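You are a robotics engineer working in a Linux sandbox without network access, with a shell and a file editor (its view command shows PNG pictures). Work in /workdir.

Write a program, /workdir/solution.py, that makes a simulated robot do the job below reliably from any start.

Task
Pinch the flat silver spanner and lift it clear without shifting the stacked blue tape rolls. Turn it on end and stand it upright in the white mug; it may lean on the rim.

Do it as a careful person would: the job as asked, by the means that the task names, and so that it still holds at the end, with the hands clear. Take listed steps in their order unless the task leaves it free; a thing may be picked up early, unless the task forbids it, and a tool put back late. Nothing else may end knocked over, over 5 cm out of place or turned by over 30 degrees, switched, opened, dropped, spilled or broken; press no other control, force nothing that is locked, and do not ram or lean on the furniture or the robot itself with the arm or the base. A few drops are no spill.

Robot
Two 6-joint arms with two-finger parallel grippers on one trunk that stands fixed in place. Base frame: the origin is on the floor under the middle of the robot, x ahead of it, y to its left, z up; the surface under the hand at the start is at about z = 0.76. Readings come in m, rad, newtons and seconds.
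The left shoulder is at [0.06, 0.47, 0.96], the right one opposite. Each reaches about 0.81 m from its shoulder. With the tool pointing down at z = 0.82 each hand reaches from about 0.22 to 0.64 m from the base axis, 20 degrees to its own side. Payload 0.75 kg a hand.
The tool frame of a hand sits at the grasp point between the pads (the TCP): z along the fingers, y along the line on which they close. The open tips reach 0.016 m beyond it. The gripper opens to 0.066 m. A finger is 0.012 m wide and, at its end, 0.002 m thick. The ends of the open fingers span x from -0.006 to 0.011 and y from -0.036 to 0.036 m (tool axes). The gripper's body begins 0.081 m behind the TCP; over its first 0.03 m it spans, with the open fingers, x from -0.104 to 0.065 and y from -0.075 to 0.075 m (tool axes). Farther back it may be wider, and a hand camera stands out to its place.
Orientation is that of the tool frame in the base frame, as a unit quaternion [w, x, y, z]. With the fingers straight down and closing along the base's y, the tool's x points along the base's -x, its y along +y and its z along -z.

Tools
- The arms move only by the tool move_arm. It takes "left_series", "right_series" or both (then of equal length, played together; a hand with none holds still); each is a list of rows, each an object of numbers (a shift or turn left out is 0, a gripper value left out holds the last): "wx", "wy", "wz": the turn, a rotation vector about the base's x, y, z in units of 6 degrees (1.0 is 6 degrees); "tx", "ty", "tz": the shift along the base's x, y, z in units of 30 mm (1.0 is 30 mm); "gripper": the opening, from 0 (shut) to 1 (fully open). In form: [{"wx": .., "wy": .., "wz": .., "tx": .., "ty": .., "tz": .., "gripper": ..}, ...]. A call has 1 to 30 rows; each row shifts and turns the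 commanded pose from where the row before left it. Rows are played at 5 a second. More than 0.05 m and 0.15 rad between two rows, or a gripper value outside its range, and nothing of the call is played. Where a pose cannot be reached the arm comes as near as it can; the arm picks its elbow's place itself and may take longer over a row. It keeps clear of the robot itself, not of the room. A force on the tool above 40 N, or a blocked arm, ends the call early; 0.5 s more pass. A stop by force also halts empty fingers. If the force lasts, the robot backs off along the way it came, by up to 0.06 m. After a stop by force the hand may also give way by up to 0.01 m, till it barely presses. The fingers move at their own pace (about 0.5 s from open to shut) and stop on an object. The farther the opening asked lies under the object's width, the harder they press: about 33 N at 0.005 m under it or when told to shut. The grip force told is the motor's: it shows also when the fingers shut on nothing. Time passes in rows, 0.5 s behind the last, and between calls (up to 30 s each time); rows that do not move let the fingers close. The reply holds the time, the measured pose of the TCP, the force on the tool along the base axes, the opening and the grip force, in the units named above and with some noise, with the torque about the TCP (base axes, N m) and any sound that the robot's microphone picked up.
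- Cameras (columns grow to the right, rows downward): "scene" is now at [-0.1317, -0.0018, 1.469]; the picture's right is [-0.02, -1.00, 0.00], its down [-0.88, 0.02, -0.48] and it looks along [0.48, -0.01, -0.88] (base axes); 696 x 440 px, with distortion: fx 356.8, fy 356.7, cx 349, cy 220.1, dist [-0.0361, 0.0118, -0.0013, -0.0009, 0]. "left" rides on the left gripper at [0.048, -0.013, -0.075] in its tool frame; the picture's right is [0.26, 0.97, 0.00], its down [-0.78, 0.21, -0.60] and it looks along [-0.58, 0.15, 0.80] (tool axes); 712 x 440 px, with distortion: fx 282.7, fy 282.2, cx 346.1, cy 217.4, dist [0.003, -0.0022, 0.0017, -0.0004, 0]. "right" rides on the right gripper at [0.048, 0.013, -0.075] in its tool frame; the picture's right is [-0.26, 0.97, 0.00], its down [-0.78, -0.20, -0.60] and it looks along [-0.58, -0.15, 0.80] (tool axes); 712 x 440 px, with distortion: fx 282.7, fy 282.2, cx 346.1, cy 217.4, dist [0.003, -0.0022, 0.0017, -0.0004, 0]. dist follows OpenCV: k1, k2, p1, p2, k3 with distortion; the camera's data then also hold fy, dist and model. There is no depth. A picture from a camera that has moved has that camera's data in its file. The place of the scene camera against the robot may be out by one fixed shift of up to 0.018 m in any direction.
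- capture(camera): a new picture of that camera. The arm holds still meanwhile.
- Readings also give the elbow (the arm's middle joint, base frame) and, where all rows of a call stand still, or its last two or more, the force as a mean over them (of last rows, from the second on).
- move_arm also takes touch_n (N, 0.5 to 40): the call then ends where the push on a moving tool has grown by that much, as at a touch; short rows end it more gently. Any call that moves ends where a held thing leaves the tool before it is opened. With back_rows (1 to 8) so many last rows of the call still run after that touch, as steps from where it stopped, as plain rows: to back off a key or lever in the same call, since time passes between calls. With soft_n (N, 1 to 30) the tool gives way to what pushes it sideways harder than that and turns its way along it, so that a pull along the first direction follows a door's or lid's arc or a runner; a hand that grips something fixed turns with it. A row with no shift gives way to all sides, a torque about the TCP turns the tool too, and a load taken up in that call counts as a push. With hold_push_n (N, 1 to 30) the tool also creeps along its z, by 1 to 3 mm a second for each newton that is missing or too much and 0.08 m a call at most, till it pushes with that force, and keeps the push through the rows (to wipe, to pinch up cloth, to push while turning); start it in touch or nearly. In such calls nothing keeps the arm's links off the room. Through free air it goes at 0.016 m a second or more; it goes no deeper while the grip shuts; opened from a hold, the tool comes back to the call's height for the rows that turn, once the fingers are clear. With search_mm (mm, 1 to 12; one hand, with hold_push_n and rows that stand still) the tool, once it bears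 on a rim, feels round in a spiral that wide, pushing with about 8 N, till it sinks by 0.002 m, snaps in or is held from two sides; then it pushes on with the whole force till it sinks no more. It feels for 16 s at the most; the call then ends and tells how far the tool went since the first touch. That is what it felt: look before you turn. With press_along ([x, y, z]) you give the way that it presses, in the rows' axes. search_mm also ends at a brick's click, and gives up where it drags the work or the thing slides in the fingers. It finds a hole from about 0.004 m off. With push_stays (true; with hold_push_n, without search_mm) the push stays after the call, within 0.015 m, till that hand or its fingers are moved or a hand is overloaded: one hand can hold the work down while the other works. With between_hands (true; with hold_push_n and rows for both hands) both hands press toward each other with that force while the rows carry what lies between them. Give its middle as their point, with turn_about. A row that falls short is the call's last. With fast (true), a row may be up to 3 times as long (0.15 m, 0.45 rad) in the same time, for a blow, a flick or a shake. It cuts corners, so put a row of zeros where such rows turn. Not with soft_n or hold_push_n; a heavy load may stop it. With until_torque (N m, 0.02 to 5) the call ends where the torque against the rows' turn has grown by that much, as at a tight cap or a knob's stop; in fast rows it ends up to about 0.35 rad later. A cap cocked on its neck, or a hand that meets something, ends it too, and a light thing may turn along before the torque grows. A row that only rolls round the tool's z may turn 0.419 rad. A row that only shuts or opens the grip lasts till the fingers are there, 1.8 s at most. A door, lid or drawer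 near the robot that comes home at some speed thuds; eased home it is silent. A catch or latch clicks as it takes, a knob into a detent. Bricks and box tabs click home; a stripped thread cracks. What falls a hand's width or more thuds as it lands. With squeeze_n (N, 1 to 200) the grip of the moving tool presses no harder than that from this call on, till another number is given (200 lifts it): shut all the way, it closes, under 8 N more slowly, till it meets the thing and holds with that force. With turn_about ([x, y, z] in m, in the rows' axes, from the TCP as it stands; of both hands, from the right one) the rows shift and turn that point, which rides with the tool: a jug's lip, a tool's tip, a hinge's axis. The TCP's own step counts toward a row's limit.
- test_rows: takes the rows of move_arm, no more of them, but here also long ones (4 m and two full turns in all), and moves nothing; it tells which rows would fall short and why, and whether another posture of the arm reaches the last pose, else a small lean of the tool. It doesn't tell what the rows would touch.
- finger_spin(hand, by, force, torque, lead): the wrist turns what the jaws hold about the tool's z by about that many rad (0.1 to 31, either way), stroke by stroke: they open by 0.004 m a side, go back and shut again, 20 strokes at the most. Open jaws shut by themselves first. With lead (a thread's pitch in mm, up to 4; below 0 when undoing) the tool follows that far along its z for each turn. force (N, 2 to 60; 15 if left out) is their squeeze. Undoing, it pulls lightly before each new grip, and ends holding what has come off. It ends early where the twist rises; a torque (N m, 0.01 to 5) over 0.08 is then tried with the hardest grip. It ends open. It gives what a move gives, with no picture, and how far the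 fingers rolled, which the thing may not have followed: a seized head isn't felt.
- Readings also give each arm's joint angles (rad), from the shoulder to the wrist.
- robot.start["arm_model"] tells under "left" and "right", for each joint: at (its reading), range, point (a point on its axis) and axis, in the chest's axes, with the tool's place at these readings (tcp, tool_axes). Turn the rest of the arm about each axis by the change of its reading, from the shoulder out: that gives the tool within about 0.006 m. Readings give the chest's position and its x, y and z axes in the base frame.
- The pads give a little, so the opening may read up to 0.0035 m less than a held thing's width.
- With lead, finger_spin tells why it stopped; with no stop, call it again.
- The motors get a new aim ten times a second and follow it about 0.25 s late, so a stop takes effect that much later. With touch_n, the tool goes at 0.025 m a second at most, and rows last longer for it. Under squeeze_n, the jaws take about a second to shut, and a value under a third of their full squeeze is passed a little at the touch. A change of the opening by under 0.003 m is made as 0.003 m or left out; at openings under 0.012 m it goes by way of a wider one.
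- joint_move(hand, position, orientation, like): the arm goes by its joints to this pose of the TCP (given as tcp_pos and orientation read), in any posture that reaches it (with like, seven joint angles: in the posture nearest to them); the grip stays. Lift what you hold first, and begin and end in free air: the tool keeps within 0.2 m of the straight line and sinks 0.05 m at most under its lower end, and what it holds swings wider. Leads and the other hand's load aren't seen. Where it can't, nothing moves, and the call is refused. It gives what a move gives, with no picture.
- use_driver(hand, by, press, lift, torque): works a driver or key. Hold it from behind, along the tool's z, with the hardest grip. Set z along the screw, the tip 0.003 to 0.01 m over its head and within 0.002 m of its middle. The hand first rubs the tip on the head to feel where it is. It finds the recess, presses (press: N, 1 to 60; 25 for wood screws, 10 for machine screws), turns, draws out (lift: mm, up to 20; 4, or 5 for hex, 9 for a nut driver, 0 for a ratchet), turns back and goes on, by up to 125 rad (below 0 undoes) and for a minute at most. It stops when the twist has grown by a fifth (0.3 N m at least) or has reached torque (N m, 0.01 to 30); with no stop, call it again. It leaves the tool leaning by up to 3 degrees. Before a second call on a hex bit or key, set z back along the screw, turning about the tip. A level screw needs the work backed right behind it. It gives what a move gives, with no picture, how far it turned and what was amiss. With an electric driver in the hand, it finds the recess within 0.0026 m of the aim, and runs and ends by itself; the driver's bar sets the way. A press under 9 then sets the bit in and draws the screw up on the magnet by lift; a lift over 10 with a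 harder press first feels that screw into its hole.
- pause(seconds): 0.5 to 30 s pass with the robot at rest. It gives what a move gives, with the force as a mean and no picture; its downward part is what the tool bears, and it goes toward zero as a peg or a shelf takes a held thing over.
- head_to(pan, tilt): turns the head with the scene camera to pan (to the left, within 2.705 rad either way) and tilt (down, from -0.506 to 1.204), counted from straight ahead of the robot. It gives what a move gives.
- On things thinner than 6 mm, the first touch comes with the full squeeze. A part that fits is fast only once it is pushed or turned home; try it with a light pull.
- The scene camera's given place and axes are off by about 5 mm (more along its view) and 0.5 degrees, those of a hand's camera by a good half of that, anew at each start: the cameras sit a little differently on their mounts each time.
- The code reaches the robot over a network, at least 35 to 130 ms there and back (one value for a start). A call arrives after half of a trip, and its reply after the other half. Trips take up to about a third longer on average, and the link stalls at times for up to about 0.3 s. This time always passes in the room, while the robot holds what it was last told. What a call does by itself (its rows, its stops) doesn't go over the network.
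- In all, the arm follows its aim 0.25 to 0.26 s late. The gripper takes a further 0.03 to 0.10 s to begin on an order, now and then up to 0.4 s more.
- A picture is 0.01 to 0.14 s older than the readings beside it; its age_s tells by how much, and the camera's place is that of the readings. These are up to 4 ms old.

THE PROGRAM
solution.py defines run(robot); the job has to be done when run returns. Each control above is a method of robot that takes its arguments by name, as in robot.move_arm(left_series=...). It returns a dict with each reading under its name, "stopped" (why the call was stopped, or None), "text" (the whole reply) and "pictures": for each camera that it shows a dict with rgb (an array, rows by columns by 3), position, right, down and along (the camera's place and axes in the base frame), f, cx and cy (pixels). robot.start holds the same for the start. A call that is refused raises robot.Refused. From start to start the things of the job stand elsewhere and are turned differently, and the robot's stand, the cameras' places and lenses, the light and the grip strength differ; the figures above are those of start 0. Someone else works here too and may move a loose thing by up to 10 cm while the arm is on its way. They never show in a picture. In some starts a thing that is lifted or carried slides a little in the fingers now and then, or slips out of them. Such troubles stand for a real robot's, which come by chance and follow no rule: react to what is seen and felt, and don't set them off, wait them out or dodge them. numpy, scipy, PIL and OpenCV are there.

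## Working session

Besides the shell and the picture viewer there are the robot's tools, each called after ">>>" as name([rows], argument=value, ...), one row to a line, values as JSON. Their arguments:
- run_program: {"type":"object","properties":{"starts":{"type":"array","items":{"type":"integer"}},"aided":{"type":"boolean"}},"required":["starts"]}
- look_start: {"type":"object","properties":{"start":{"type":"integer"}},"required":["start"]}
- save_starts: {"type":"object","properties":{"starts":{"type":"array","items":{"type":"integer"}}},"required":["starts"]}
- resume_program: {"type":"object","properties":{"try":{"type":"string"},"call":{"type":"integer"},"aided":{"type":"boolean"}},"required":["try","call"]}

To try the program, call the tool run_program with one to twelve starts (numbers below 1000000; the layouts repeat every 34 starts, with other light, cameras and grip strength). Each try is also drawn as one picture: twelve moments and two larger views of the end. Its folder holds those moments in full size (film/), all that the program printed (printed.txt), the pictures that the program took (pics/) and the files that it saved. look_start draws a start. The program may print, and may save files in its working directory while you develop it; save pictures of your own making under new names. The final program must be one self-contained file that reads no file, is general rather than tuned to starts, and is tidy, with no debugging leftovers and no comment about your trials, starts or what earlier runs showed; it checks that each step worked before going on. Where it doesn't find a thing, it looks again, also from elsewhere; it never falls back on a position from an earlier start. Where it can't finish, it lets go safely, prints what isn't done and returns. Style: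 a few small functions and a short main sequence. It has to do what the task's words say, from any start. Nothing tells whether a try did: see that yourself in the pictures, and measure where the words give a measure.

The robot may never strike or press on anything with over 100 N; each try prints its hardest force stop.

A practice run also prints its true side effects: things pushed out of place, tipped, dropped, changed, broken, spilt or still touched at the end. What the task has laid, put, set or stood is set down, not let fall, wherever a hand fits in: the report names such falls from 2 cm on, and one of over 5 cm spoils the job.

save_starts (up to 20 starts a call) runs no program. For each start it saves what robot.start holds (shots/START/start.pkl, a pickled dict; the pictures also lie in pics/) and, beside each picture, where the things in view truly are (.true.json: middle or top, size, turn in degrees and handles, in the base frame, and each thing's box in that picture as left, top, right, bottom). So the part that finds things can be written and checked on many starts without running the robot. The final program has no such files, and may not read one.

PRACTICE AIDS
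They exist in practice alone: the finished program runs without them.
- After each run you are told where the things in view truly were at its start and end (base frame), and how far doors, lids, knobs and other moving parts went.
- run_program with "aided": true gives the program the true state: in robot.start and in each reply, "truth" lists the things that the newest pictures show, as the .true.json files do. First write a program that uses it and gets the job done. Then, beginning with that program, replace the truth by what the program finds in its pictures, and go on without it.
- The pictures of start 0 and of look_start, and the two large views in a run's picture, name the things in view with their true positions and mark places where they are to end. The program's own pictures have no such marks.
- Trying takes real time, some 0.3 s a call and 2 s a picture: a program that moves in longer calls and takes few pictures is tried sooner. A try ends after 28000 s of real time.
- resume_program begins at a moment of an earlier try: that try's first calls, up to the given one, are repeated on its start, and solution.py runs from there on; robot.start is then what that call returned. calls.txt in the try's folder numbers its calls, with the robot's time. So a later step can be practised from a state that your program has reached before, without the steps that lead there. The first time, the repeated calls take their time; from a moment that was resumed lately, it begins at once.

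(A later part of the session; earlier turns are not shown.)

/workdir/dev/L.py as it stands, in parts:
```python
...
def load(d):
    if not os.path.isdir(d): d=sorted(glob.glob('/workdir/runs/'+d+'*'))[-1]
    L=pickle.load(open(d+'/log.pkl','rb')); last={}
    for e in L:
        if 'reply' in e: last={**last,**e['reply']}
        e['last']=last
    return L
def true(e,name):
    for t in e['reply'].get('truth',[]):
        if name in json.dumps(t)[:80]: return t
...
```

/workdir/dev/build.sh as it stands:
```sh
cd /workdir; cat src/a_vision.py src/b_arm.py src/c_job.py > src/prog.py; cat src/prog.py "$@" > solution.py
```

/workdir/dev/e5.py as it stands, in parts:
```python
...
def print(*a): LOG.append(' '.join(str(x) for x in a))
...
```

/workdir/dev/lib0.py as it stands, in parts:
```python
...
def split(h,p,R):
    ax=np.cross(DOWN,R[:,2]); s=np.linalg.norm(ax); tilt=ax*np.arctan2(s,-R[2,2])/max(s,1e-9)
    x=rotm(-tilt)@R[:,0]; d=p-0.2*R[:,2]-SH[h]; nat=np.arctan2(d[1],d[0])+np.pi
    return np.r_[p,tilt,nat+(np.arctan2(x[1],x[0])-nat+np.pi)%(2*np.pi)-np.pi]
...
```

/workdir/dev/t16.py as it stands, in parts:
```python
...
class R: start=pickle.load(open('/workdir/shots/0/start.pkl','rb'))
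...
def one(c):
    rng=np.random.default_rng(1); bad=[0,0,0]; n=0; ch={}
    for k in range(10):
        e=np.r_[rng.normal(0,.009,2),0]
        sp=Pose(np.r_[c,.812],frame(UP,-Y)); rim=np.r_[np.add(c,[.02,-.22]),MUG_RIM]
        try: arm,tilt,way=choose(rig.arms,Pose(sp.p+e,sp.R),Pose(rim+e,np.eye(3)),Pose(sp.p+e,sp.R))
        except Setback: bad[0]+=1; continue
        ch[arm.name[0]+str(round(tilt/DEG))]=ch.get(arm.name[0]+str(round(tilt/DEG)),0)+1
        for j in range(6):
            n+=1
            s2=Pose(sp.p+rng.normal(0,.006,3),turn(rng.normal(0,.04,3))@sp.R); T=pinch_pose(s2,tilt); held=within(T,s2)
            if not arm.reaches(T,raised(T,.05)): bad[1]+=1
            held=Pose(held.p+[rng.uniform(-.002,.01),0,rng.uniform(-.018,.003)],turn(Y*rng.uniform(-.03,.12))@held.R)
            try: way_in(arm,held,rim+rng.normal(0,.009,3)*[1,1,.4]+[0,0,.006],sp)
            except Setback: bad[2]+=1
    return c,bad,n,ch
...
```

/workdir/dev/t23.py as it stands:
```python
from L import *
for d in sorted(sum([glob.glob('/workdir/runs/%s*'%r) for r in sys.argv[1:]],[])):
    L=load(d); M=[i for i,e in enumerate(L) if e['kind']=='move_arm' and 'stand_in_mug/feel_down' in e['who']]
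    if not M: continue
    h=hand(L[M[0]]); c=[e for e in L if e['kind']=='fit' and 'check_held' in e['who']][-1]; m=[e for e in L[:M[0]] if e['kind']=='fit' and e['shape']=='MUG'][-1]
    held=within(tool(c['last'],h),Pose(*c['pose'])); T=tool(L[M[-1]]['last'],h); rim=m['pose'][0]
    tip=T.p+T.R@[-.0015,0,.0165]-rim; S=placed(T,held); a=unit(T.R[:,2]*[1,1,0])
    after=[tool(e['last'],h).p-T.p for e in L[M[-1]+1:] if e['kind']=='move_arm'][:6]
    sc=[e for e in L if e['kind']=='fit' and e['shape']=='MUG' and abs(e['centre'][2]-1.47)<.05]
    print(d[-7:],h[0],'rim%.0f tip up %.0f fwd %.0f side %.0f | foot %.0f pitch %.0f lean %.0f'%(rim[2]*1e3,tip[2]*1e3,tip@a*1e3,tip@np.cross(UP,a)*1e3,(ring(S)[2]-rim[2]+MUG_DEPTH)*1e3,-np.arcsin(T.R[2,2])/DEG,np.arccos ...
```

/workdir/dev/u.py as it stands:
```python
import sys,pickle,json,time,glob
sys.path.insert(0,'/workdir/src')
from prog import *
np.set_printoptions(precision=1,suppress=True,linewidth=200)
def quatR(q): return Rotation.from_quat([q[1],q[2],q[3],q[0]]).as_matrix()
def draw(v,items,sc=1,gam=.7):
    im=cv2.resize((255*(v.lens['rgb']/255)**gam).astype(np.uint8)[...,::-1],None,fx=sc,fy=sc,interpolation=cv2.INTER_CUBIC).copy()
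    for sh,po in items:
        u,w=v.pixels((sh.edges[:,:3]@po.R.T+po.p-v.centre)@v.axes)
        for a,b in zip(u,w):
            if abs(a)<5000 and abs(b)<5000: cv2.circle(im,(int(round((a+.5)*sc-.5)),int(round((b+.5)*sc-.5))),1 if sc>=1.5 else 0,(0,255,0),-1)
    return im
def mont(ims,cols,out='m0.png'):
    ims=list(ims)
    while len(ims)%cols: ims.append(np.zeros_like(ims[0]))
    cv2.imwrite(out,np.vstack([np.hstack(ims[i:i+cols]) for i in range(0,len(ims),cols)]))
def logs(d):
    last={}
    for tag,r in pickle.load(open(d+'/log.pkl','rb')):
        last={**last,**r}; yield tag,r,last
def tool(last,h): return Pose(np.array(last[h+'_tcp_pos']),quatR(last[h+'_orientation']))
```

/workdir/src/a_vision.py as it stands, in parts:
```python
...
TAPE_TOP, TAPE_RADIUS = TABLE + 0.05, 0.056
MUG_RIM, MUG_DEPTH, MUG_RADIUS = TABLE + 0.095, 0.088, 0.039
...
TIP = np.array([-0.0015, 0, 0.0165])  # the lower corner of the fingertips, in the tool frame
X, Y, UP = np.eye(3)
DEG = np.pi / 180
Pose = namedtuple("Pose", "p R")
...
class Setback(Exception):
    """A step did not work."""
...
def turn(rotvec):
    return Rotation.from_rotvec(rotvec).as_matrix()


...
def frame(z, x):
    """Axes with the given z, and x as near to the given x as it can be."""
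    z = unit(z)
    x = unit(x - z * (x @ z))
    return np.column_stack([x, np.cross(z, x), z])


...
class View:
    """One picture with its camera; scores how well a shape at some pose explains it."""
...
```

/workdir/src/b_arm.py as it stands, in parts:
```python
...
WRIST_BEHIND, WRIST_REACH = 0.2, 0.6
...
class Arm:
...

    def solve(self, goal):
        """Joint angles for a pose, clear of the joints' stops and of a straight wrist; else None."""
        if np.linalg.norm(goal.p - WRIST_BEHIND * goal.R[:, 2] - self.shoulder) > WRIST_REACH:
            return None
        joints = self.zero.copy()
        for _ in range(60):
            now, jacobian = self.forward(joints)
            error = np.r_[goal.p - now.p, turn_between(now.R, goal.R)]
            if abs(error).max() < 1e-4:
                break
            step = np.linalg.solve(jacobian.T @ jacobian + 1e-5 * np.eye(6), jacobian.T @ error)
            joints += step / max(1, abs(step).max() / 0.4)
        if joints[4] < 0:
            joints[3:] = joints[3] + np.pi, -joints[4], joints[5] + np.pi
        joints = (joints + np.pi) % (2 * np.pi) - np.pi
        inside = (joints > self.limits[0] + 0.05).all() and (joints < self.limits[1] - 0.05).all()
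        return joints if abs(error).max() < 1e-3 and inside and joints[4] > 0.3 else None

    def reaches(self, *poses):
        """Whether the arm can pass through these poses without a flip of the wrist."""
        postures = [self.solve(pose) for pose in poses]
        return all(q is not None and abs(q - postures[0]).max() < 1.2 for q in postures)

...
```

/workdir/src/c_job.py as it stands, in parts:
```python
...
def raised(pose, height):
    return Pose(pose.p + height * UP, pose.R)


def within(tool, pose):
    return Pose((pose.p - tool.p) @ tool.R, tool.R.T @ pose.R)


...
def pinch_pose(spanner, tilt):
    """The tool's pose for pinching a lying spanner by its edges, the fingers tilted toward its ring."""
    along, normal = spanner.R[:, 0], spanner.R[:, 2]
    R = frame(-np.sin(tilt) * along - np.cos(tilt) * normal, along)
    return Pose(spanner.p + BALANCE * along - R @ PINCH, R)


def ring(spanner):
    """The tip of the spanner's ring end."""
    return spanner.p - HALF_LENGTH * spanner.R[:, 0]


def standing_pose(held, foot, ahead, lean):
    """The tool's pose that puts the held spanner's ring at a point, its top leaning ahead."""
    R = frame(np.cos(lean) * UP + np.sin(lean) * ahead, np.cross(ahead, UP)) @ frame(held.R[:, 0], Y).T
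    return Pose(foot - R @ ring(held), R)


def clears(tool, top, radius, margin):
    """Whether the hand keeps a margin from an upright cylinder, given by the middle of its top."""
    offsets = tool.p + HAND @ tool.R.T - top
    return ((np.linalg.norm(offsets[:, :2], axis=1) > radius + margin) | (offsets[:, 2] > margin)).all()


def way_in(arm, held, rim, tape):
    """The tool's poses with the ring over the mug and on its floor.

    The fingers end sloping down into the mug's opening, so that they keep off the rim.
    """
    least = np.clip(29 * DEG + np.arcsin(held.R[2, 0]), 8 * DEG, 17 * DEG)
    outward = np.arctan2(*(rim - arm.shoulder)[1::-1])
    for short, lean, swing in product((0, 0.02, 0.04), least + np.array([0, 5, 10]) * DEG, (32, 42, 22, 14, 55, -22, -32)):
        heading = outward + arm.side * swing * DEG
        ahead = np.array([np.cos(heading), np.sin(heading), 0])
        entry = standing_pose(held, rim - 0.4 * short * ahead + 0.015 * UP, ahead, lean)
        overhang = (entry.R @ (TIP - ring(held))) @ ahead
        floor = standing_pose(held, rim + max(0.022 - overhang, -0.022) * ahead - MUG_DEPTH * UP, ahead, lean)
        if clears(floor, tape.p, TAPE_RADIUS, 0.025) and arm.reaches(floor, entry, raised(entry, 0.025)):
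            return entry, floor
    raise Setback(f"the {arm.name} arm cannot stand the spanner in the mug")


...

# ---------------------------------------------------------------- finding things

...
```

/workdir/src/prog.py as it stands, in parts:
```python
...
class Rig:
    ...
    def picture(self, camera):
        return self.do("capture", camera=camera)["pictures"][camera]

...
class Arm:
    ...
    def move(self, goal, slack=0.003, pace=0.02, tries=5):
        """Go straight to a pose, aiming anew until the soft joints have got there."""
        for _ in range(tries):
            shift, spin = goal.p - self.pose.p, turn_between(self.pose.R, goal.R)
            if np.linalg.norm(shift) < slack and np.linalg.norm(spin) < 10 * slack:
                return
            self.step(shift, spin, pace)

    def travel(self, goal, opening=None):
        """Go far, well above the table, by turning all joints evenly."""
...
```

```bash
cd /workdir && python3 - <<'E'
b=open('src/b_arm.py').read()
b=b.replace('''    def solve(self, goal):
''','''    def solve(self, goal, spare=0.0):
''').replace("- self.shoulder) > WRIST_REACH:","- self.shoulder) > WRIST_REACH - spare:")
b=b.replace('''    def reaches(self, *poses):
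        """Whether the arm can pass through these poses without a flip of the wrist."""
        postures = [self.solve(pose) for pose in poses]''','''    def reaches(self, poses, spare):
        """Whether the arm can pass through these poses without a flip of the wrist, with so much reach to spare."""
        postures = [self.solve(pose, spare) for pose in poses]''')
open('src/b_arm.py','w').write(b)
c=open('src/c_job.py').read()
old=c[c.index("def way_in("):c.index("# ---------------------------------------------------------------- finding")]
c=c.replace(old,'''def way_in(arm, held, rim, tape, spare=0.0):
    """The tool's poses with the ring over the mug and on its floor.

    The fingers end sloping down into the mug's opening, so that they keep off the rim.
    """
    outward = np.arctan2(*(rim - arm.shoulder)[1::-1])
    for slope, short, swing in product((29, 24, 19), (0, 0.008, 0.016), (32, 42, 22, 14, 55, -22, -32)):
        lean = np.clip(slope * DEG + np.arcsin(held.R[2, 0]), 8 * DEG, 20 * DEG)
        ahead = turn((outward + arm.side * swing * DEG) * UP) @ X
        entry = standing_pose(held, rim - short * ahead + 0.015 * UP, ahead, lean)
        overhang = (entry.R @ (TIP - ring(held))) @ ahead
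        floor = standing_pose(held, rim + max(0.022 - overhang, -0.022) * ahead - MUG_DEPTH * UP, ahead, lean)
        if clears(floor, tape.p, TAPE_RADIUS, 0.025) and arm.reaches([floor, entry, raised(entry, 0.02)], spare):
            return entry, floor
    raise Setback(f"the {arm.name} arm cannot stand the spanner in the mug")


def choose(arms, spanner, mug, tape):
    """An arm, a tilt for its pinch and its pose over the mug, if possible with some reach to spare."""
    for spare, tilt, arm in product((0.04, 0.025, 0.01, 0), np.array([14, 20, 5, 28, 36, -3]) * DEG, arms):
        tool = pinch_pose(spanner, tilt)
        held = within(tool, spanner)
        free = clears(tool, mug.p, MUG_RADIUS, 0.005) and clears(tool, tape.p, TAPE_RADIUS, 0.005)
        if free and arm.reaches([tool, raised(tool, 0.05)], 0.6 * spare):
            with suppress(Setback):
                way_in(arm, held, mug.p, tape, spare)
                return arm, tilt, way_in(arm, held, mug.p, tape)[0]
    raise Setback("neither hand can get at both the spanner and the mug")


''')
open('src/c_job.py','w').write(c)
E
sh dev/build.sh dev/hook.py; cd dev; sed -i 's/arm.reaches(T,raised(T,.05))/arm.reaches([T,raised(T,.05)],0)/; s/range(10)/range(20)/' t16.py; time OMP_NUM_THREADS=1 python3 t16.py
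```

```text
((0.38, 0.12), [0, 0, 0], 120, {'l14': 20})
((0.43, 0.12), [0, 0, 0], 120, {'l14': 19, 'l5': 1})
((0.38, 0.07), [0, 0, 0], 120, {'l14': 14, 'r20': 5, 'r14': 1})
((0.48, 0.12), [0, 0, 0], 120, {'l5': 18, 'l-3': 2})
((0.48, 0.02), [0, 1, 0], 120, {'r36': 12, 'r28': 8})
((0.38, 0.22), [0, 0, 0], 120, {'l14': 20})
((0.38, 0.17), [0, 0, 0], 120, {'l14': 20})
((0.43, 0.17), [0, 0, 0], 120, {'l14': 20})
((0.38, 0.02), [0, 0, 0], 120, {'r14': 20})
((0.43, 0.07), [0, 0, 0], 120, {'r36': 14, 'r28': 6})
real	0m7.708s
user	0m14.505s
sys	0m0.036s
```

```bash
cd /workdir; cat > dev/e9.py <<'E'

_S={'busy':False,'there':False}
def _before(rig,control,a,who):
    if _S['busy']: return
    _S['busy']=True
    r=rig.arms[1]
    if 'straddle' in who and not _S['there']:
        _S['there']=True
        d=np.array([np.cos(64*DEG),np.sin(64*DEG),0]); z=np.cos(36*DEG)*d-np.sin(36*DEG)*UP
        P=Pose(np.array([.325,-.27,.865]),frame(z,-UP))
        r.travel(raised(P,.1)); r.move(P,.008)
    if control=='move_arm' and who.split('/')[-3:-1] in (['stand_in_mug','step'],['stand_in_mug','grip']) or (control=='move_arm' and 'stand_in_mug/move' in who and rig.arms[0].width>.02):
        rig.picture('right')
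    _S['busy']=False
_DEV['before']=_before
E
sh dev/build.sh dev/hook.py dev/e9.py
```

```text
(no output)
```

>>> run_program(starts=[42], aided=true)

```text
start 42: the program ran to its end; ended at 105 s after 71 calls; force stops 0; side effects: none; picture: runs/021_start42/film.png
truly, at the start (base frame, m): 14 mm spanner middle [0.38, 0.12, 0.812], turned -90.0 degrees; mug top [0.4, -0.1, 0.767], turned -90.0 degrees; masking tape middle [0.38, 0.12, 0.797], turned -90.0 degrees; masking tape middle [0.38, 0.12, 0.772], turned -90.0 degrees; mug middle [0.4, -0.118, 0.807], turned -90.0 degrees; test box switch middle [0.509, 0.1, 0.812], turned to -12.0 degrees (shut -12.0, open 12.0); black test button middle [0.54, 0.122, 0.812], slid to -0.0 (shut 0.0, open 0.002); red reset button middle [0.54, 0.083, 0.812], slid to -0.0 (shut 0.0, open 0.002); front test outlet middle [0.517, 0.033, 0.801], slid to -0.0 (shut 0.0, open 0.0); rear test outlet middle [0.571, 0.033, 0.801], slid to -0.0 (shut 0.0, open 0.0); cross screwdriver middle [0.5, 0.32, 0.775], turned -96.0 degrees; power strip cord middle [0.568, -0.18, 0.772]; steel washer middle [0.58, 0.22, 0.761], turned -33.0 degrees; twist tie middle [0.578, -0.187, 0.776]; steel nut middle [0.6, 0.29, 0.764], turned -59.0 degrees; power strip switch middle [0.584, -0.332, 0.8], turned to -12.0 degrees (shut -12.0, open 12.0)
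truly, at the end (base frame, m): 14 mm spanner middle [0.423, -0.107, 0.844], turned -14.0 degrees; mug top [0.4, -0.1, 0.767], turned -90.0 degrees; cross screwdriver middle [0.5, 0.32, 0.775], turned -96.0 degrees; masking tape middle [0.38, 0.12, 0.797], turned -90.0 degrees; number 4 strip outlet middle [0.56, -0.368, 0.789], slid to -0.0 (shut 0.0, open 0.0); number 5 strip outlet middle [0.571, -0.439, 0.789], slid to -0.0 (shut 0.0, open 0.0); mug middle [0.4, -0.118, 0.807], turned -90.0 degrees; power strip switch middle [0.584, -0.332, 0.8], turned to -12.0 degrees (shut -12.0, open 12.0); masking tape middle [0.38, 0.12, 0.772], turned -90.0 degrees; number 6 strip outlet middle [0.581, -0.51, 0.789], slid to -0.0 (shut 0.0, open 0.0); marker pen middle [0.58, 0.45, 0.769], turned -10.0 degrees; power strip middle [0.599, -0.432, 0.779], turned -82.0 degrees; hour button middle [0.554, -0.595, 0.786], slid to -0.0 (shut 0.0, open 0.002)
truly, parts that move: test box switch turns from -12 (shut) to 12 (open) degrees: -12 at the start, -12 to -12 on the way, -12 at the end; black test button slides from 0 (shut) to 2 (open) mm: -0 at the start, -0 to -0 on the way, -0 at the end; red reset button slides from 0 (shut) to 2 (open) mm: -0 at the start, -0 to -0 on the way, -0 at the end; front test outlet slides from 0 (shut) to 0 (open) mm: -0 at the start, -0 to -0 on the way, -0 at the end; rear test outlet slides from 0 (shut) to 0 (open) mm: -0 at the start, -0 to -0 on the way, -0 at the end; power strip switch turns from -12 (shut) to 12 (open) degrees: -12 at the start, -12 to -12 on the way, -12 at the end; number 4 strip outlet slides from 0 (shut) to 0 (open) mm: -0 at the start, -0 to -0 on the way, -0 at the end; number 5 strip outlet slides from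 0 (shut) to 0 (open) mm: -0 at the start, -0 to -0 on the way, -0 at the end
Done: the spanner stands in the mug.
```

```bash
cd /workdir/dev; OMP_NUM_THREADS=1 python3 t23.py 021; OMP_NUM_THREADS=1 python3 - <<'E'
from L import *
L=load('021_start42')
c=[e for e in L if e['kind']=='capture' and e['args']['camera']=='right']
print(len(c))
for e in c:
    t=true(e,'spanner'); print(t and (t['centre'],t['tilt']))
mont([draw(View(e['reply']['pictures']['right']),[],1)[::-1,::-1][40:340,130:590].copy() for e in c][:6],3,'/workdir/m0.png')
E
```

```text
start42 l rim858 tip up -7 fwd 23 side -1 | foot 1 pitch 29 lean 14 rise [0, -2, 0, 25, 112, 133] mug [-2.  1.]
5
([0.401, -0.099, 0.857], 76)
([0.402, -0.099, 0.857], 76)
([0.423, -0.107, 0.844], 54)
([0.423, -0.107, 0.844], 54)
([0.423, -0.107, 0.844], 54)
```

View /workdir/m0.png

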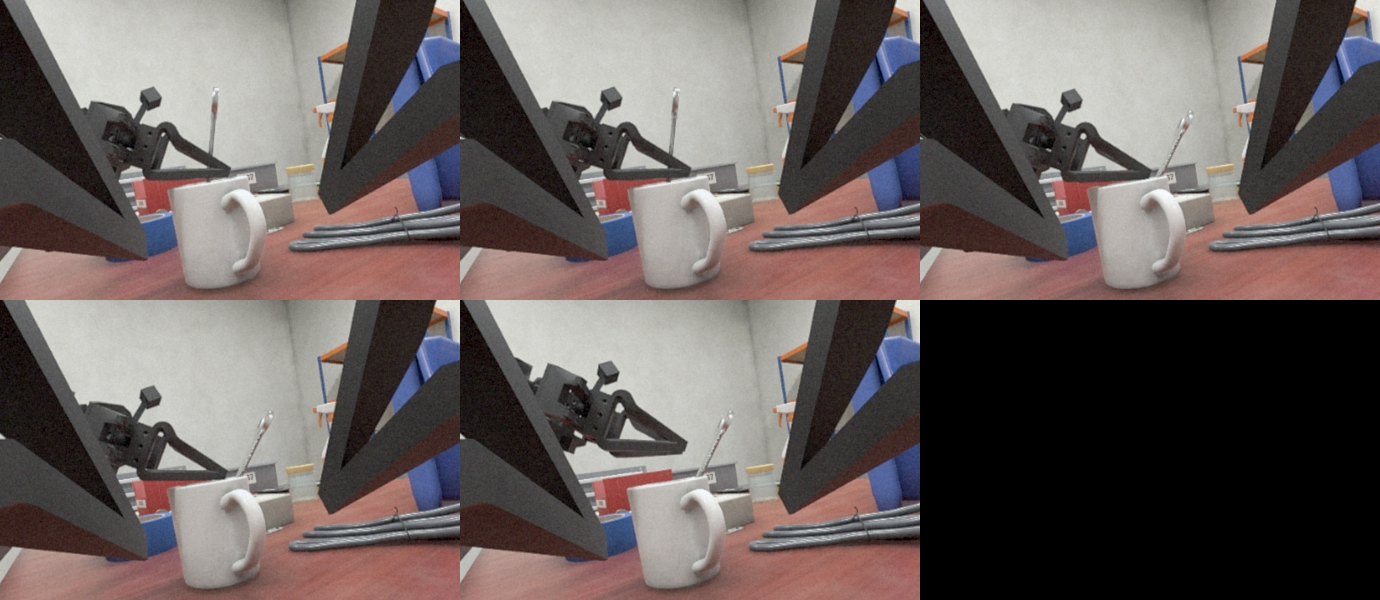

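```bash
cd /workdir; sh dev/build.sh dev/hook.py
```

```text
(no output)
```

>>> run_program(starts=[41,47,54,55,63,65,70,74])

```text
start 41: the program ran to its end; ended at 160 s after 97 calls; force stops 0; side effects: none; picture: runs/022_start41/film.png
truly, at the start (base frame, m): 14 mm spanner middle [0.38, 0.07, 0.812], turned -90.0 degrees; mug top [0.4, -0.15, 0.767], turned -90.0 degrees; masking tape middle [0.38, 0.07, 0.797], turned -90.0 degrees; masking tape middle [0.38, 0.07, 0.772], turned -90.0 degrees; test box switch middle [0.509, 0.05, 0.812], turned to -12.0 degrees (shut -12.0, open 12.0); mug middle [0.4, -0.168, 0.807], turned -90.0 degrees; black test button middle [0.54, 0.072, 0.812], slid to -0.0 (shut 0.0, open 0.002); red reset button middle [0.54, 0.033, 0.812], slid to -0.0 (shut 0.0, open 0.002); front test outlet middle [0.517, -0.017, 0.801], slid to -0.0 (shut 0.0, open 0.0); rear test outlet middle [0.571, -0.017, 0.801], slid to -0.0 (shut 0.0, open 0.0); cross screwdriver middle [0.5, 0.27, 0.775], turned -96.0 degrees; steel washer middle [0.58, 0.17, 0.761], turned -33.0 degrees; power strip cord middle [0.568, -0.23, 0.772]; twist tie middle [0.578, -0.237, 0.776]; power strip switch middle [0.584, -0.382, 0.8], turned to -12.0 degrees (shut -12.0, open 12.0); number 4 strip outlet middle [0.56, -0.418, 0.789], slid to -0.0 (shut 0.0, open 0.0)
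truly, at the end (base frame, m): 14 mm spanner middle [0.424, -0.15, 0.844], turned -7.0 degrees; mug top [0.4, -0.15, 0.767], turned -90.0 degrees; mug middle [0.4, -0.168, 0.807], turned -90.0 degrees; cross screwdriver middle [0.5, 0.27, 0.775], turned -96.0 degrees; number 4 strip outlet middle [0.56, -0.418, 0.789], slid to -0.0 (shut 0.0, open 0.0); power strip switch middle [0.584, -0.382, 0.8], turned to -12.0 degrees (shut -12.0, open 12.0); number 5 strip outlet middle [0.571, -0.489, 0.789], slid to -0.0 (shut 0.0, open 0.0); masking tape middle [0.38, 0.07, 0.797], turned -90.0 degrees; marker pen middle [0.58, 0.4, 0.769], turned -10.0 degrees; power strip middle [0.599, -0.482, 0.779], turned -82.0 degrees; number 6 strip outlet middle [0.581, -0.56, 0.789], slid to -0.0 (shut 0.0, open 0.0); number 1 strip outlet middle [0.618, -0.41, 0.789], slid to -0.0 (shut 0.0, open 0.0)
truly, parts that move: test box switch turns from -12 (shut) to 12 (open) degrees: -12 at the start, -12 to -12 on the way, -12 at the end; black test button slides from 0 (shut) to 2 (open) mm: -0 at the start, -0 to -0 on the way, -0 at the end; red reset button slides from 0 (shut) to 2 (open) mm: -0 at the start, -0 to -0 on the way, -0 at the end; front test outlet slides from 0 (shut) to 0 (open) mm: -0 at the start, -0 to -0 on the way, -0 at the end; rear test outlet slides from 0 (shut) to 0 (open) mm: -0 at the start, -0 to -0 on the way, -0 at the end; power strip switch turns from -12 (shut) to 12 (open) degrees: -12 at the start, -12 to -12 on the way, -12 at the end; number 4 strip outlet slides from 0 (shut) to 0 (open) mm: -0 at the start, -0 to -0 on the way, -0 at the end; number 1 strip outlet slides from 0 (shut) to 0 (open) mm: -0 at the start, -0 to -0 on the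 way, -0 at the end
Setback: the spanner is not under the hand.
Setback: the spanner is not under the hand.
Done: the spanner stands in the mug.

start 47: the program ran to its end; ended at 94 s after 65 calls; force stops 0; side effects: none; picture: runs/022_start47/film.png
truly, at the start (base frame, m): 14 mm spanner middle [0.48, 0.12, 0.812], turned -90.0 degrees; masking tape middle [0.48, 0.12, 0.797], turned -90.0 degrees; masking tape middle [0.48, 0.12, 0.772], turned -90.0 degrees; mug middle [0.5, -0.118, 0.807], turned -90.0 degrees; test box switch middle [0.609, 0.1, 0.812], turned to -12.0 degrees (shut -12.0, open 12.0); front test outlet middle [0.617, 0.033, 0.801], slid to -0.0 (shut 0.0, open 0.0); black test button middle [0.64, 0.122, 0.812], slid to -0.0 (shut 0.0, open 0.002); red reset button middle [0.64, 0.083, 0.812], slid to -0.0 (shut 0.0, open 0.002); rear test outlet middle [0.671, 0.033, 0.801], slid to -0.0 (shut 0.0, open 0.0); cross screwdriver middle [0.6, 0.32, 0.775], turned -96.0 degrees; steel washer middle [0.68, 0.22, 0.761], turned -33.0 degrees; power strip cord middle [0.668, -0.18, 0.772]; twist tie middle [0.678, -0.187, 0.776]
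truly, at the end (base frame, m): 14 mm spanner middle [0.513, -0.121, 0.844], turned -56.0 degrees; masking tape middle [0.48, 0.12, 0.797], turned -90.0 degrees
truly, parts that move: test box switch turns from -12 (shut) to 12 (open) degrees: -12 at the start, -12 to -12 on the way, -12 at the end; front test outlet slides from 0 (shut) to 0 (open) mm: -0 at the start, -0 to -0 on the way, -0 at the end; black test button slides from 0 (shut) to 2 (open) mm: -0 at the start, -0 to -0 on the way, -0 at the end; red reset button slides from 0 (shut) to 2 (open) mm: -0 at the start, -0 to -0 on the way, -0 at the end; rear test outlet slides from 0 (shut) to 0 (open) mm: -0 at the start, -0 to -0 on the way, -0 at the end; power strip switch turns from -12 (shut) to 12 (open) degrees: -12 at the start, -12 to -12 on the way, -12 at the end; number 4 strip outlet slides from 0 (shut) to 0 (open) mm: -0 at the start, -0 to -0 on the way, -0 at the end; number 1 strip outlet slides from 0 (shut) to 0 (open) mm: -0 at the start, -0 to -0 on the way, -0 at the end
Done: the spanner stands in the mug.

start 54: the program ran to its end; ended at 75 s after 57 calls; force stops 0; side effects: none; picture: runs/022_start54/film.png
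truly, at the start (base frame, m): 14 mm spanner middle [0.48, 0.02, 0.812], turned -90.0 degrees; masking tape middle [0.48, 0.02, 0.797], turned -90.0 degrees; masking tape middle [0.48, 0.02, 0.772], turned -90.0 degrees; mug middle [0.5, -0.218, 0.807], turned -90.0 degrees; test box switch middle [0.609, 0.0, 0.812], turned to -12.0 degrees (shut -12.0, open 12.0); black test button middle [0.64, 0.022, 0.812], slid to -0.0 (shut 0.0, open 0.002); red reset button middle [0.64, -0.017, 0.812], slid to -0.0 (shut 0.0, open 0.002); front test outlet middle [0.617, -0.067, 0.801], slid to -0.0 (shut 0.0, open 0.0); cross screwdriver middle [0.6, 0.22, 0.775], turned -96.0 degrees; rear test outlet middle [0.671, -0.067, 0.801], slid to -0.0 (shut 0.0, open 0.0); steel washer middle [0.68, 0.12, 0.761], turned -33.0 degrees; power strip cord middle [0.668, -0.28, 0.772]; steel nut middle [0.7, 0.19, 0.764], turned -59.0 degrees; twist tie middle [0.678, -0.287, 0.776]; steel nut middle [0.725, 0.15, 0.764], turned -33.0 degrees
truly, at the end (base frame, m): 14 mm spanner middle [0.519, -0.185, 0.844], turned 33.0 degrees; mug middle [0.5, -0.218, 0.807], turned -90.0 degrees
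truly, parts that move: test box switch turns from -12 (shut) to 12 (open) degrees: -12 at the start, -12 to -12 on the way, -12 at the end; black test button slides from 0 (shut) to 2 (open) mm: -0 at the start, -0 to -0 on the way, -0 at the end; red reset button slides from 0 (shut) to 2 (open) mm: -0 at the start, -0 to -0 on the way, -0 at the end; front test outlet slides from 0 (shut) to 0 (open) mm: -0 at the start, -0 to -0 on the way, -0 at the end; rear test outlet slides from 0 (shut) to 0 (open) mm: -0 at the start, -0 to -0 on the way, -0 at the end; power strip switch turns from -12 (shut) to 12 (open) degrees: -12 at the start, -12 to -12 on the way, -12 at the end; number 4 strip outlet slides from 0 (shut) to 0 (open) mm: -0 at the start, -0 to -0 on the way, -0 at the end; number 1 strip outlet slides from 0 (shut) to 0 (open) mm: -0 at the start, -0 to -0 on the way, -0 at the end
Done: the spanner stands in the mug.

start 55: the program ran to its end; ended at 74 s after 53 calls; force stops 0; side effects: none; picture: runs/022_start55/film.png
truly, at the start (base frame, m): 14 mm spanner middle [0.43, 0.07, 0.812], turned -90.0 degrees; mug top [0.45, -0.15, 0.767], turned -90.0 degrees; mug middle [0.45, -0.168, 0.807], turned -90.0 degrees; masking tape middle [0.43, 0.07, 0.797], turned -90.0 degrees; masking tape middle [0.43, 0.07, 0.772], turned -90.0 degrees; power strip cord middle [0.618, -0.23, 0.772]; twist tie middle [0.628, -0.237, 0.776]; front test outlet middle [0.567, -0.017, 0.801], slid to -0.0 (shut 0.0, open 0.0); power strip switch middle [0.634, -0.382, 0.8], turned to -12.0 degrees (shut -12.0, open 12.0); test box switch middle [0.559, 0.05, 0.812], turned to -12.0 degrees (shut -12.0, open 12.0); number 4 strip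 outlet middle [0.61, -0.418, 0.789], slid to -0.0 (shut 0.0, open 0.0); rear test outlet middle [0.621, -0.017, 0.801], slid to -0.0 (shut 0.0, open 0.0); power strip plug middle [0.664, -0.34, 0.776], turned 104.0 degrees; black test button middle [0.59, 0.072, 0.812], slid to -0.0 (shut 0.0, open 0.002); red reset button middle [0.59, 0.033, 0.812], slid to -0.0 (shut 0.0, open 0.002); number 1 strip outlet middle [0.668, -0.41, 0.789], slid to -0.0 (shut 0.0, open 0.0)
truly, at the end (base frame, m): 14 mm spanner middle [0.47, -0.136, 0.844], turned 29.0 degrees; mug top [0.45, -0.15, 0.767], turned -90.0 degrees; mug middle [0.45, -0.168, 0.807], turned -90.0 degrees; cross screwdriver middle [0.55, 0.27, 0.775], turned -96.0 degrees; number 4 strip outlet middle [0.61, -0.418, 0.789], slid to -0.0 (shut 0.0, open 0.0)
truly, parts that move: front test outlet slides from 0 (shut) to 0 (open) mm: -0 at the start, -0 to -0 on the way, -0 at the end; power strip switch turns from -12 (shut) to 12 (open) degrees: -12 at the start, -12 to -12 on the way, -12 at the end; test box switch turns from -12 (shut) to 12 (open) degrees: -12 at the start, -12 to -12 on the way, -12 at the end; number 4 strip outlet slides from 0 (shut) to 0 (open) mm: -0 at the start, -0 to -0 on the way, -0 at the end; rear test outlet slides from 0 (shut) to 0 (open) mm: -0 at the start, -0 to -0 on the way, -0 at the end; black test button slides from 0 (shut) to 2 (open) mm: -0 at the start, -0 to -0 on the way, -0 at the end; red reset button slides from 0 (shut) to 2 (open) mm: -0 at the start, -0 to -0 on the way, -0 at the end; number 1 strip outlet slides from 0 (shut) to 0 (open) mm: -0 at the start, -0 to -0 on the way, -0 at the end
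Done: the spanner stands in the mug.

start 63: the program ran to its end; ended at 71 s after 51 calls; force stops 0; side effects: none; picture: runs/022_start63/film.png
truly, at the start (base frame, m): 14 mm spanner middle [0.48, 0.02, 0.812], turned -90.0 degrees; masking tape middle [0.48, 0.02, 0.797], turned -90.0 degrees; masking tape middle [0.48, 0.02, 0.772], turned -90.0 degrees; mug middle [0.5, -0.218, 0.807], turned -90.0 degrees; test box switch middle [0.609, 0.0, 0.812], turned to -12.0 degrees (shut -12.0, open 12.0); black test button middle [0.64, 0.022, 0.812], slid to -0.0 (shut 0.0, open 0.002); red reset button middle [0.64, -0.017, 0.812], slid to -0.0 (shut 0.0, open 0.002); front test outlet middle [0.617, -0.067, 0.801], slid to -0.0 (shut 0.0, open 0.0); cross screwdriver middle [0.6, 0.22, 0.775], turned -96.0 degrees; rear test outlet middle [0.671, -0.067, 0.801], slid to -0.0 (shut 0.0, open 0.0); steel washer middle [0.68, 0.12, 0.761], turned -33.0 degrees; power strip cord middle [0.668, -0.28, 0.772]; twist tie middle [0.678, -0.287, 0.776]; steel nut middle [0.7, 0.19, 0.764], turned -59.0 degrees; steel nut middle [0.725, 0.15, 0.764], turned -33.0 degrees
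truly, at the end (base frame, m): 14 mm spanner middle [0.523, -0.207, 0.844], turned -14.0 degrees; mug middle [0.499, -0.218, 0.807], turned -90.0 degrees
truly, parts that move: test box switch turns from -12 (shut) to 12 (open) degrees: -12 at the start, -12 to -12 on the way, -12 at the end; black test button slides from 0 (shut) to 2 (open) mm: -0 at the start, -0 to -0 on the way, -0 at the end; red reset button slides from 0 (shut) to 2 (open) mm: -0 at the start, -0 to -0 on the way, -0 at the end; front test outlet slides from 0 (shut) to 0 (open) mm: -0 at the start, -0 to -0 on the way, -0 at the end; rear test outlet slides from 0 (shut) to 0 (open) mm: -0 at the start, -0 to -0 on the way, -0 at the end; power strip switch turns from -12 (shut) to 12 (open) degrees: -12 at the start, -12 to -12 on the way, -12 at the end; number 4 strip outlet slides from 0 (shut) to 0 (open) mm: -0 at the start, -0 to -0 on the way, -0 at the end; number 1 strip outlet slides from 0 (shut) to 0 (open) mm: -0 at the start, -0 to -0 on the way, -0 at the end
Done: the spanner stands in the mug.

start 65: the program ran to its end; ended at 143 s after 99 calls; force stops 5, the hardest at 40 N; side effects: spare spanner is still touched; picture: runs/022_start65/film.png
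truly, at the start (base frame, m): 14 mm spanner middle [0.48, 0.12, 0.812], turned -90.0 degrees; mug top [0.5, -0.1, 0.767], turned -90.0 degrees; masking tape middle [0.48, 0.12, 0.797], turned -90.0 degrees; masking tape middle [0.48, 0.12, 0.772], turned -90.0 degrees; test box switch middle [0.609, 0.1, 0.812], turned to -12.0 degrees (shut -12.0, open 12.0); black test button middle [0.64, 0.122, 0.812], slid to -0.0 (shut 0.0, open 0.002); red reset button middle [0.64, 0.083, 0.812], slid to -0.0 (shut 0.0, open 0.002); front test outlet middle [0.617, 0.033, 0.801], slid to -0.0 (shut 0.0, open 0.0); cross screwdriver middle [0.6, 0.32, 0.775], turned -96.0 degrees; mug middle [0.5, -0.118, 0.807], turned -90.0 degrees; rear test outlet middle [0.671, 0.033, 0.801], slid to -0.0 (shut 0.0, open 0.0); steel washer middle [0.68, 0.22, 0.761], turned -33.0 degrees; steel nut middle [0.7, 0.29, 0.764], turned -59.0 degrees; steel nut middle [0.725, 0.25, 0.764], turned -33.0 degrees; steel washer middle [0.735, 0.32, 0.761], turned -81.0 degrees
truly, at the end (base frame, m): 14 mm spanner middle [0.476, 0.046, 0.919], turned -80.0 degrees; masking tape middle [0.48, 0.12, 0.797], turned -90.0 degrees; masking tape middle [0.48, 0.12, 0.772], turned -90.0 degrees; test box switch middle [0.609, 0.1, 0.812], turned to -12.0 degrees (shut -12.0, open 12.0); mug middle [0.5, -0.118, 0.807], turned -90.0 degrees; steel washer middle [0.68, 0.22, 0.761], turned -33.0 degrees; power strip cord middle [0.668, -0.18, 0.772]; cross screwdriver middle [0.6, 0.32, 0.775], turned -96.0 degrees; steel nut middle [0.7, 0.29, 0.764], turned -59.0 degrees; steel washer middle [0.735, 0.32, 0.761], turned -81.0 degrees; power strip plug middle [0.714, -0.29, 0.776], turned 104.0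 degrees; power strip switch middle [0.684, -0.332, 0.8], turned to -12.0 degrees (shut -12.0, open 12.0); lid middle [0.9, 0.16, 0.837], turned -90.0 degrees
truly, parts that move: test box switch turns from -12 (shut) to 12 (open) degrees: -12 at the start, -12 to -12 on the way, -12 at the end; black test button slides from 0 (shut) to 2 (open) mm: -0 at the start, -0 to -0 on the way, -0 at the end; red reset button slides from 0 (shut) to 2 (open) mm: -0 at the start, -0 to -0 on the way, -0 at the end; front test outlet slides from 0 (shut) to 0 (open) mm: -0 at the start, -0 to -0 on the way, -0 at the end; rear test outlet slides from 0 (shut) to 0 (open) mm: -0 at the start, -0 to -0 on the way, -0 at the end; power strip switch turns from -12 (shut) to 12 (open) degrees: -12 at the start, -12 to -12 on the way, -12 at the end; number 4 strip outlet slides from 0 (shut) to 0 (open) mm: -0 at the start, -0 to -0 on the way, -0 at the end; number 1 strip outlet slides from 0 (shut) to 0 (open) mm: -0 at the start, -0 to -0 on the way, -0 at the end
Setback: the mug is no longer under the spanner.
Setback: the left arm was stopped: stopped in row 10 (left hand): the force on the tool passed its limit at 40 N (the readings are from after the stop); the commanded pose is now the measured one.
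Setback: the left arm was stopped: stopped in row 2 (left hand): the force on the tool passed its limit at 40 N (the readings are from after the stop); the commanded pose is now the measured one.
Setback: the left arm was stopped: stopped in row 3 (left hand): the force on the tool passed its limit at 40 N (the readings are from after the stop); the commanded pose is now the measured one.
Setback: the left arm was stopped: stopped in row 3 (left hand): the force on the tool passed its limit at 40 N (the readings are from after the stop); the commanded pose is now the measured one.
Setback: the left arm was stopped: stopped in row 3 (left hand): the force on the tool passed its limit at 40 N (the readings are from after the stop); the commanded pose is now the measured one.
Not done: the spanner is not seen standing in the mug.

start 70: the program ran to its end; ended at 91 s after 61 calls; force stops 0; side effects: none; picture: runs/022_start70/film.png
truly, at the start (base frame, m): 14 mm spanner middle [0.38, 0.22, 0.812], turned -90.0 degrees; cross screwdriver middle [0.5, 0.42, 0.775], turned -96.0 degrees; masking tape middle [0.38, 0.22, 0.797], turned -90.0 degrees; test box switch middle [0.509, 0.2, 0.812], turned to -12.0 degrees (shut -12.0, open 12.0); masking tape middle [0.38, 0.22, 0.772], turned -90.0 degrees; red reset button middle [0.54, 0.183, 0.812], slid to -0.0 (shut 0.0, open 0.002); steel washer middle [0.58, 0.32, 0.761], turned -33.0 degrees; steel nut middle [0.6, 0.39, 0.764], turned -59.0 degrees; steel nut middle [0.625, 0.35, 0.764], turned -33.0 degrees; front test outlet middle [0.517, 0.133, 0.801], slid to -0.0 (shut 0.0, open 0.0); steel washer middle [0.635, 0.42, 0.761], turned -81.0 degrees; mug middle [0.4, -0.018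, 0.807], turned -90.0 degrees; rear test outlet middle [0.571, 0.133, 0.801], slid to -0.0 (shut 0.0, open 0.0); marker pen middle [0.58, 0.55, 0.769], turned -10.0 degrees; flashlight middle [0.71, 0.5, 0.782], turned -78.0 degrees; lid middle [0.8, 0.26, 0.837], turned -90.0 degrees
truly, at the end (base frame, m): 14 mm spanner middle [0.423, -0.006, 0.844], turned -18.0 degrees; mug top [0.4, 0.0, 0.767], turned -90.0 degrees; masking tape middle [0.38, 0.22, 0.797], turned -90.0 degrees; masking tape middle [0.38, 0.22, 0.772], turned -90.0 degrees; cross screwdriver middle [0.5, 0.42, 0.775], turned -96.0 degrees; test box switch middle [0.509, 0.2, 0.812], turned to -12.0 degrees (shut -12.0, open 12.0); hour button middle [0.554, -0.495, 0.786], slid to -0.0 (shut 0.0, open 0.002); clock plug middle [0.578, -0.509, 0.814], turned 3.0 degrees; number 5 strip outlet middle [0.571, -0.339, 0.789], slid to -0.0 (shut 0.0, open 0.0); number 6 strip outlet middle [0.581, -0.409, 0.789], slid to -0.0 (shut 0.0, open 0.0); minute button middle [0.554, -0.529, 0.786], slid to -0.0 (shut 0.0, open 0.002); number 4 strip outlet middle [0.56, -0.268, 0.789], slid to -0.0 (shut 0.0, open 0.0); alarm set button middle [0.554, -0.557, 0.786], slid to -0.0 (shut 0.0, open 0.002); alarm switch middle [0.553, -0.589, 0.786], turned to -12.0 degrees (shut -12.0, open 12.0); steel washer middle [0.58, 0.32, 0.761], turned -33.0 degrees; power strip middle [0.599, -0.331, 0.779], turned -82.0 degrees
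truly, parts that move: test box switch turns from -12 (shut) to 12 (open) degrees: -12 at the start, -12 to -12 on the way, -12 at the end; red reset button slides from 0 (shut) to 2 (open) mm: -0 at the start, -0 to -0 on the way, -0 at the end; front test outlet slides from 0 (shut) to 0 (open) mm: -0 at the start, -0 to -0 on the way, -0 at the end; rear test outlet slides from 0 (shut) to 0 (open) mm: -0 at the start, -0 to -0 on the way, -0 at the end; power strip switch turns from -12 (shut) to 12 (open) degrees: -12 at the start, -12 to -12 on the way, -12 at the end; number 4 strip outlet slides from 0 (shut) to 0 (open) mm: -0 at the start, -0 to -0 on the way, -0 at the end; number 5 strip outlet slides from 0 (shut) to 0 (open) mm: -0 at the start, -0 to -0 on the way, -0 at the end; number 6 strip outlet slides from 0 (shut) to 0 (open) mm: -0 at the start, -0 to -0 on the way, -0 at the end
Done: the spanner stands in the mug.

start 74: the program ran to its end; ended at 89 s after 62 calls; force stops 0; side effects: none; picture: runs/022_start74/film.png
truly, at the start (base frame, m): 14 mm spanner middle [0.43, 0.17, 0.812], turned -90.0 degrees; mug top [0.45, -0.05, 0.767], turned -90.0 degrees; mug middle [0.45, -0.068, 0.807], turned -90.0 degrees; masking tape middle [0.43, 0.17, 0.797], turned -90.0 degrees; masking tape middle [0.43, 0.17, 0.772], turned -90.0 degrees; test box switch middle [0.559, 0.15, 0.812], turned to -12.0 degrees (shut -12.0, open 12.0); black test button middle [0.59, 0.172, 0.812], slid to -0.0 (shut 0.0, open 0.002); front test outlet middle [0.567, 0.083, 0.801], slid to -0.0 (shut 0.0, open 0.0); cross screwdriver middle [0.55, 0.37, 0.775], turned -96.0 degrees; power strip cord middle [0.618, -0.13, 0.772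]; twist tie middle [0.628, -0.137, 0.776]; rear test outlet middle [0.621, 0.083, 0.801], slid to -0.0 (shut 0.0, open 0.0); steel washer middle [0.63, 0.27, 0.761], turned -33.0 degrees; steel nut middle [0.65, 0.34, 0.764], turned -59.0 degrees; steel nut middle [0.675, 0.3, 0.764], turned -33.0 degrees; power strip switch middle [0.635, -0.282, 0.8], turned to -12.0 degrees (shut -12.0, open 12.0)
truly, at the end (base frame, m): 14 mm spanner middle [0.474, -0.051, 0.844], turned -8.0 degrees; masking tape middle [0.43, 0.17, 0.797], turned -90.0 degrees; masking tape middle [0.43, 0.17, 0.772], turned -90.0 degrees; cross screwdriver middle [0.55, 0.37, 0.775], turned -96.0 degrees
truly, parts that move: test box switch turns from -12 (shut) to 12 (open) degrees: -12 at the start, -12 to -12 on the way, -12 at the end; black test button slides from 0 (shut) to 2 (open) mm: -0 at the start, -0 to -0 on the way, -0 at the end; front test outlet slides from 0 (shut) to 0 (open) mm: -0 at the start, -0 to -0 on the way, -0 at the end; rear test outlet slides from 0 (shut) to 0 (open) mm: -0 at the start, -0 to -0 on the way, -0 at the end; power strip switch turns from -12 (shut) to 12 (open) degrees: -12 at the start, -12 to -12 on the way, -12 at the end; number 4 strip outlet slides from 0 (shut) to 0 (open) mm: -0 at the start, -0 to -0 on the way, -0 at the end; number 1 strip outlet slides from 0 (shut) to 0 (open) mm: -0 at the start, -0 to -0 on the way, -0 at the end; number 5 strip outlet slides from 0 (shut) to 0 (open) mm: -0 at the start, -0 to -0 on the way, -0 at the end
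Done: the spanner stands in the mug.
```

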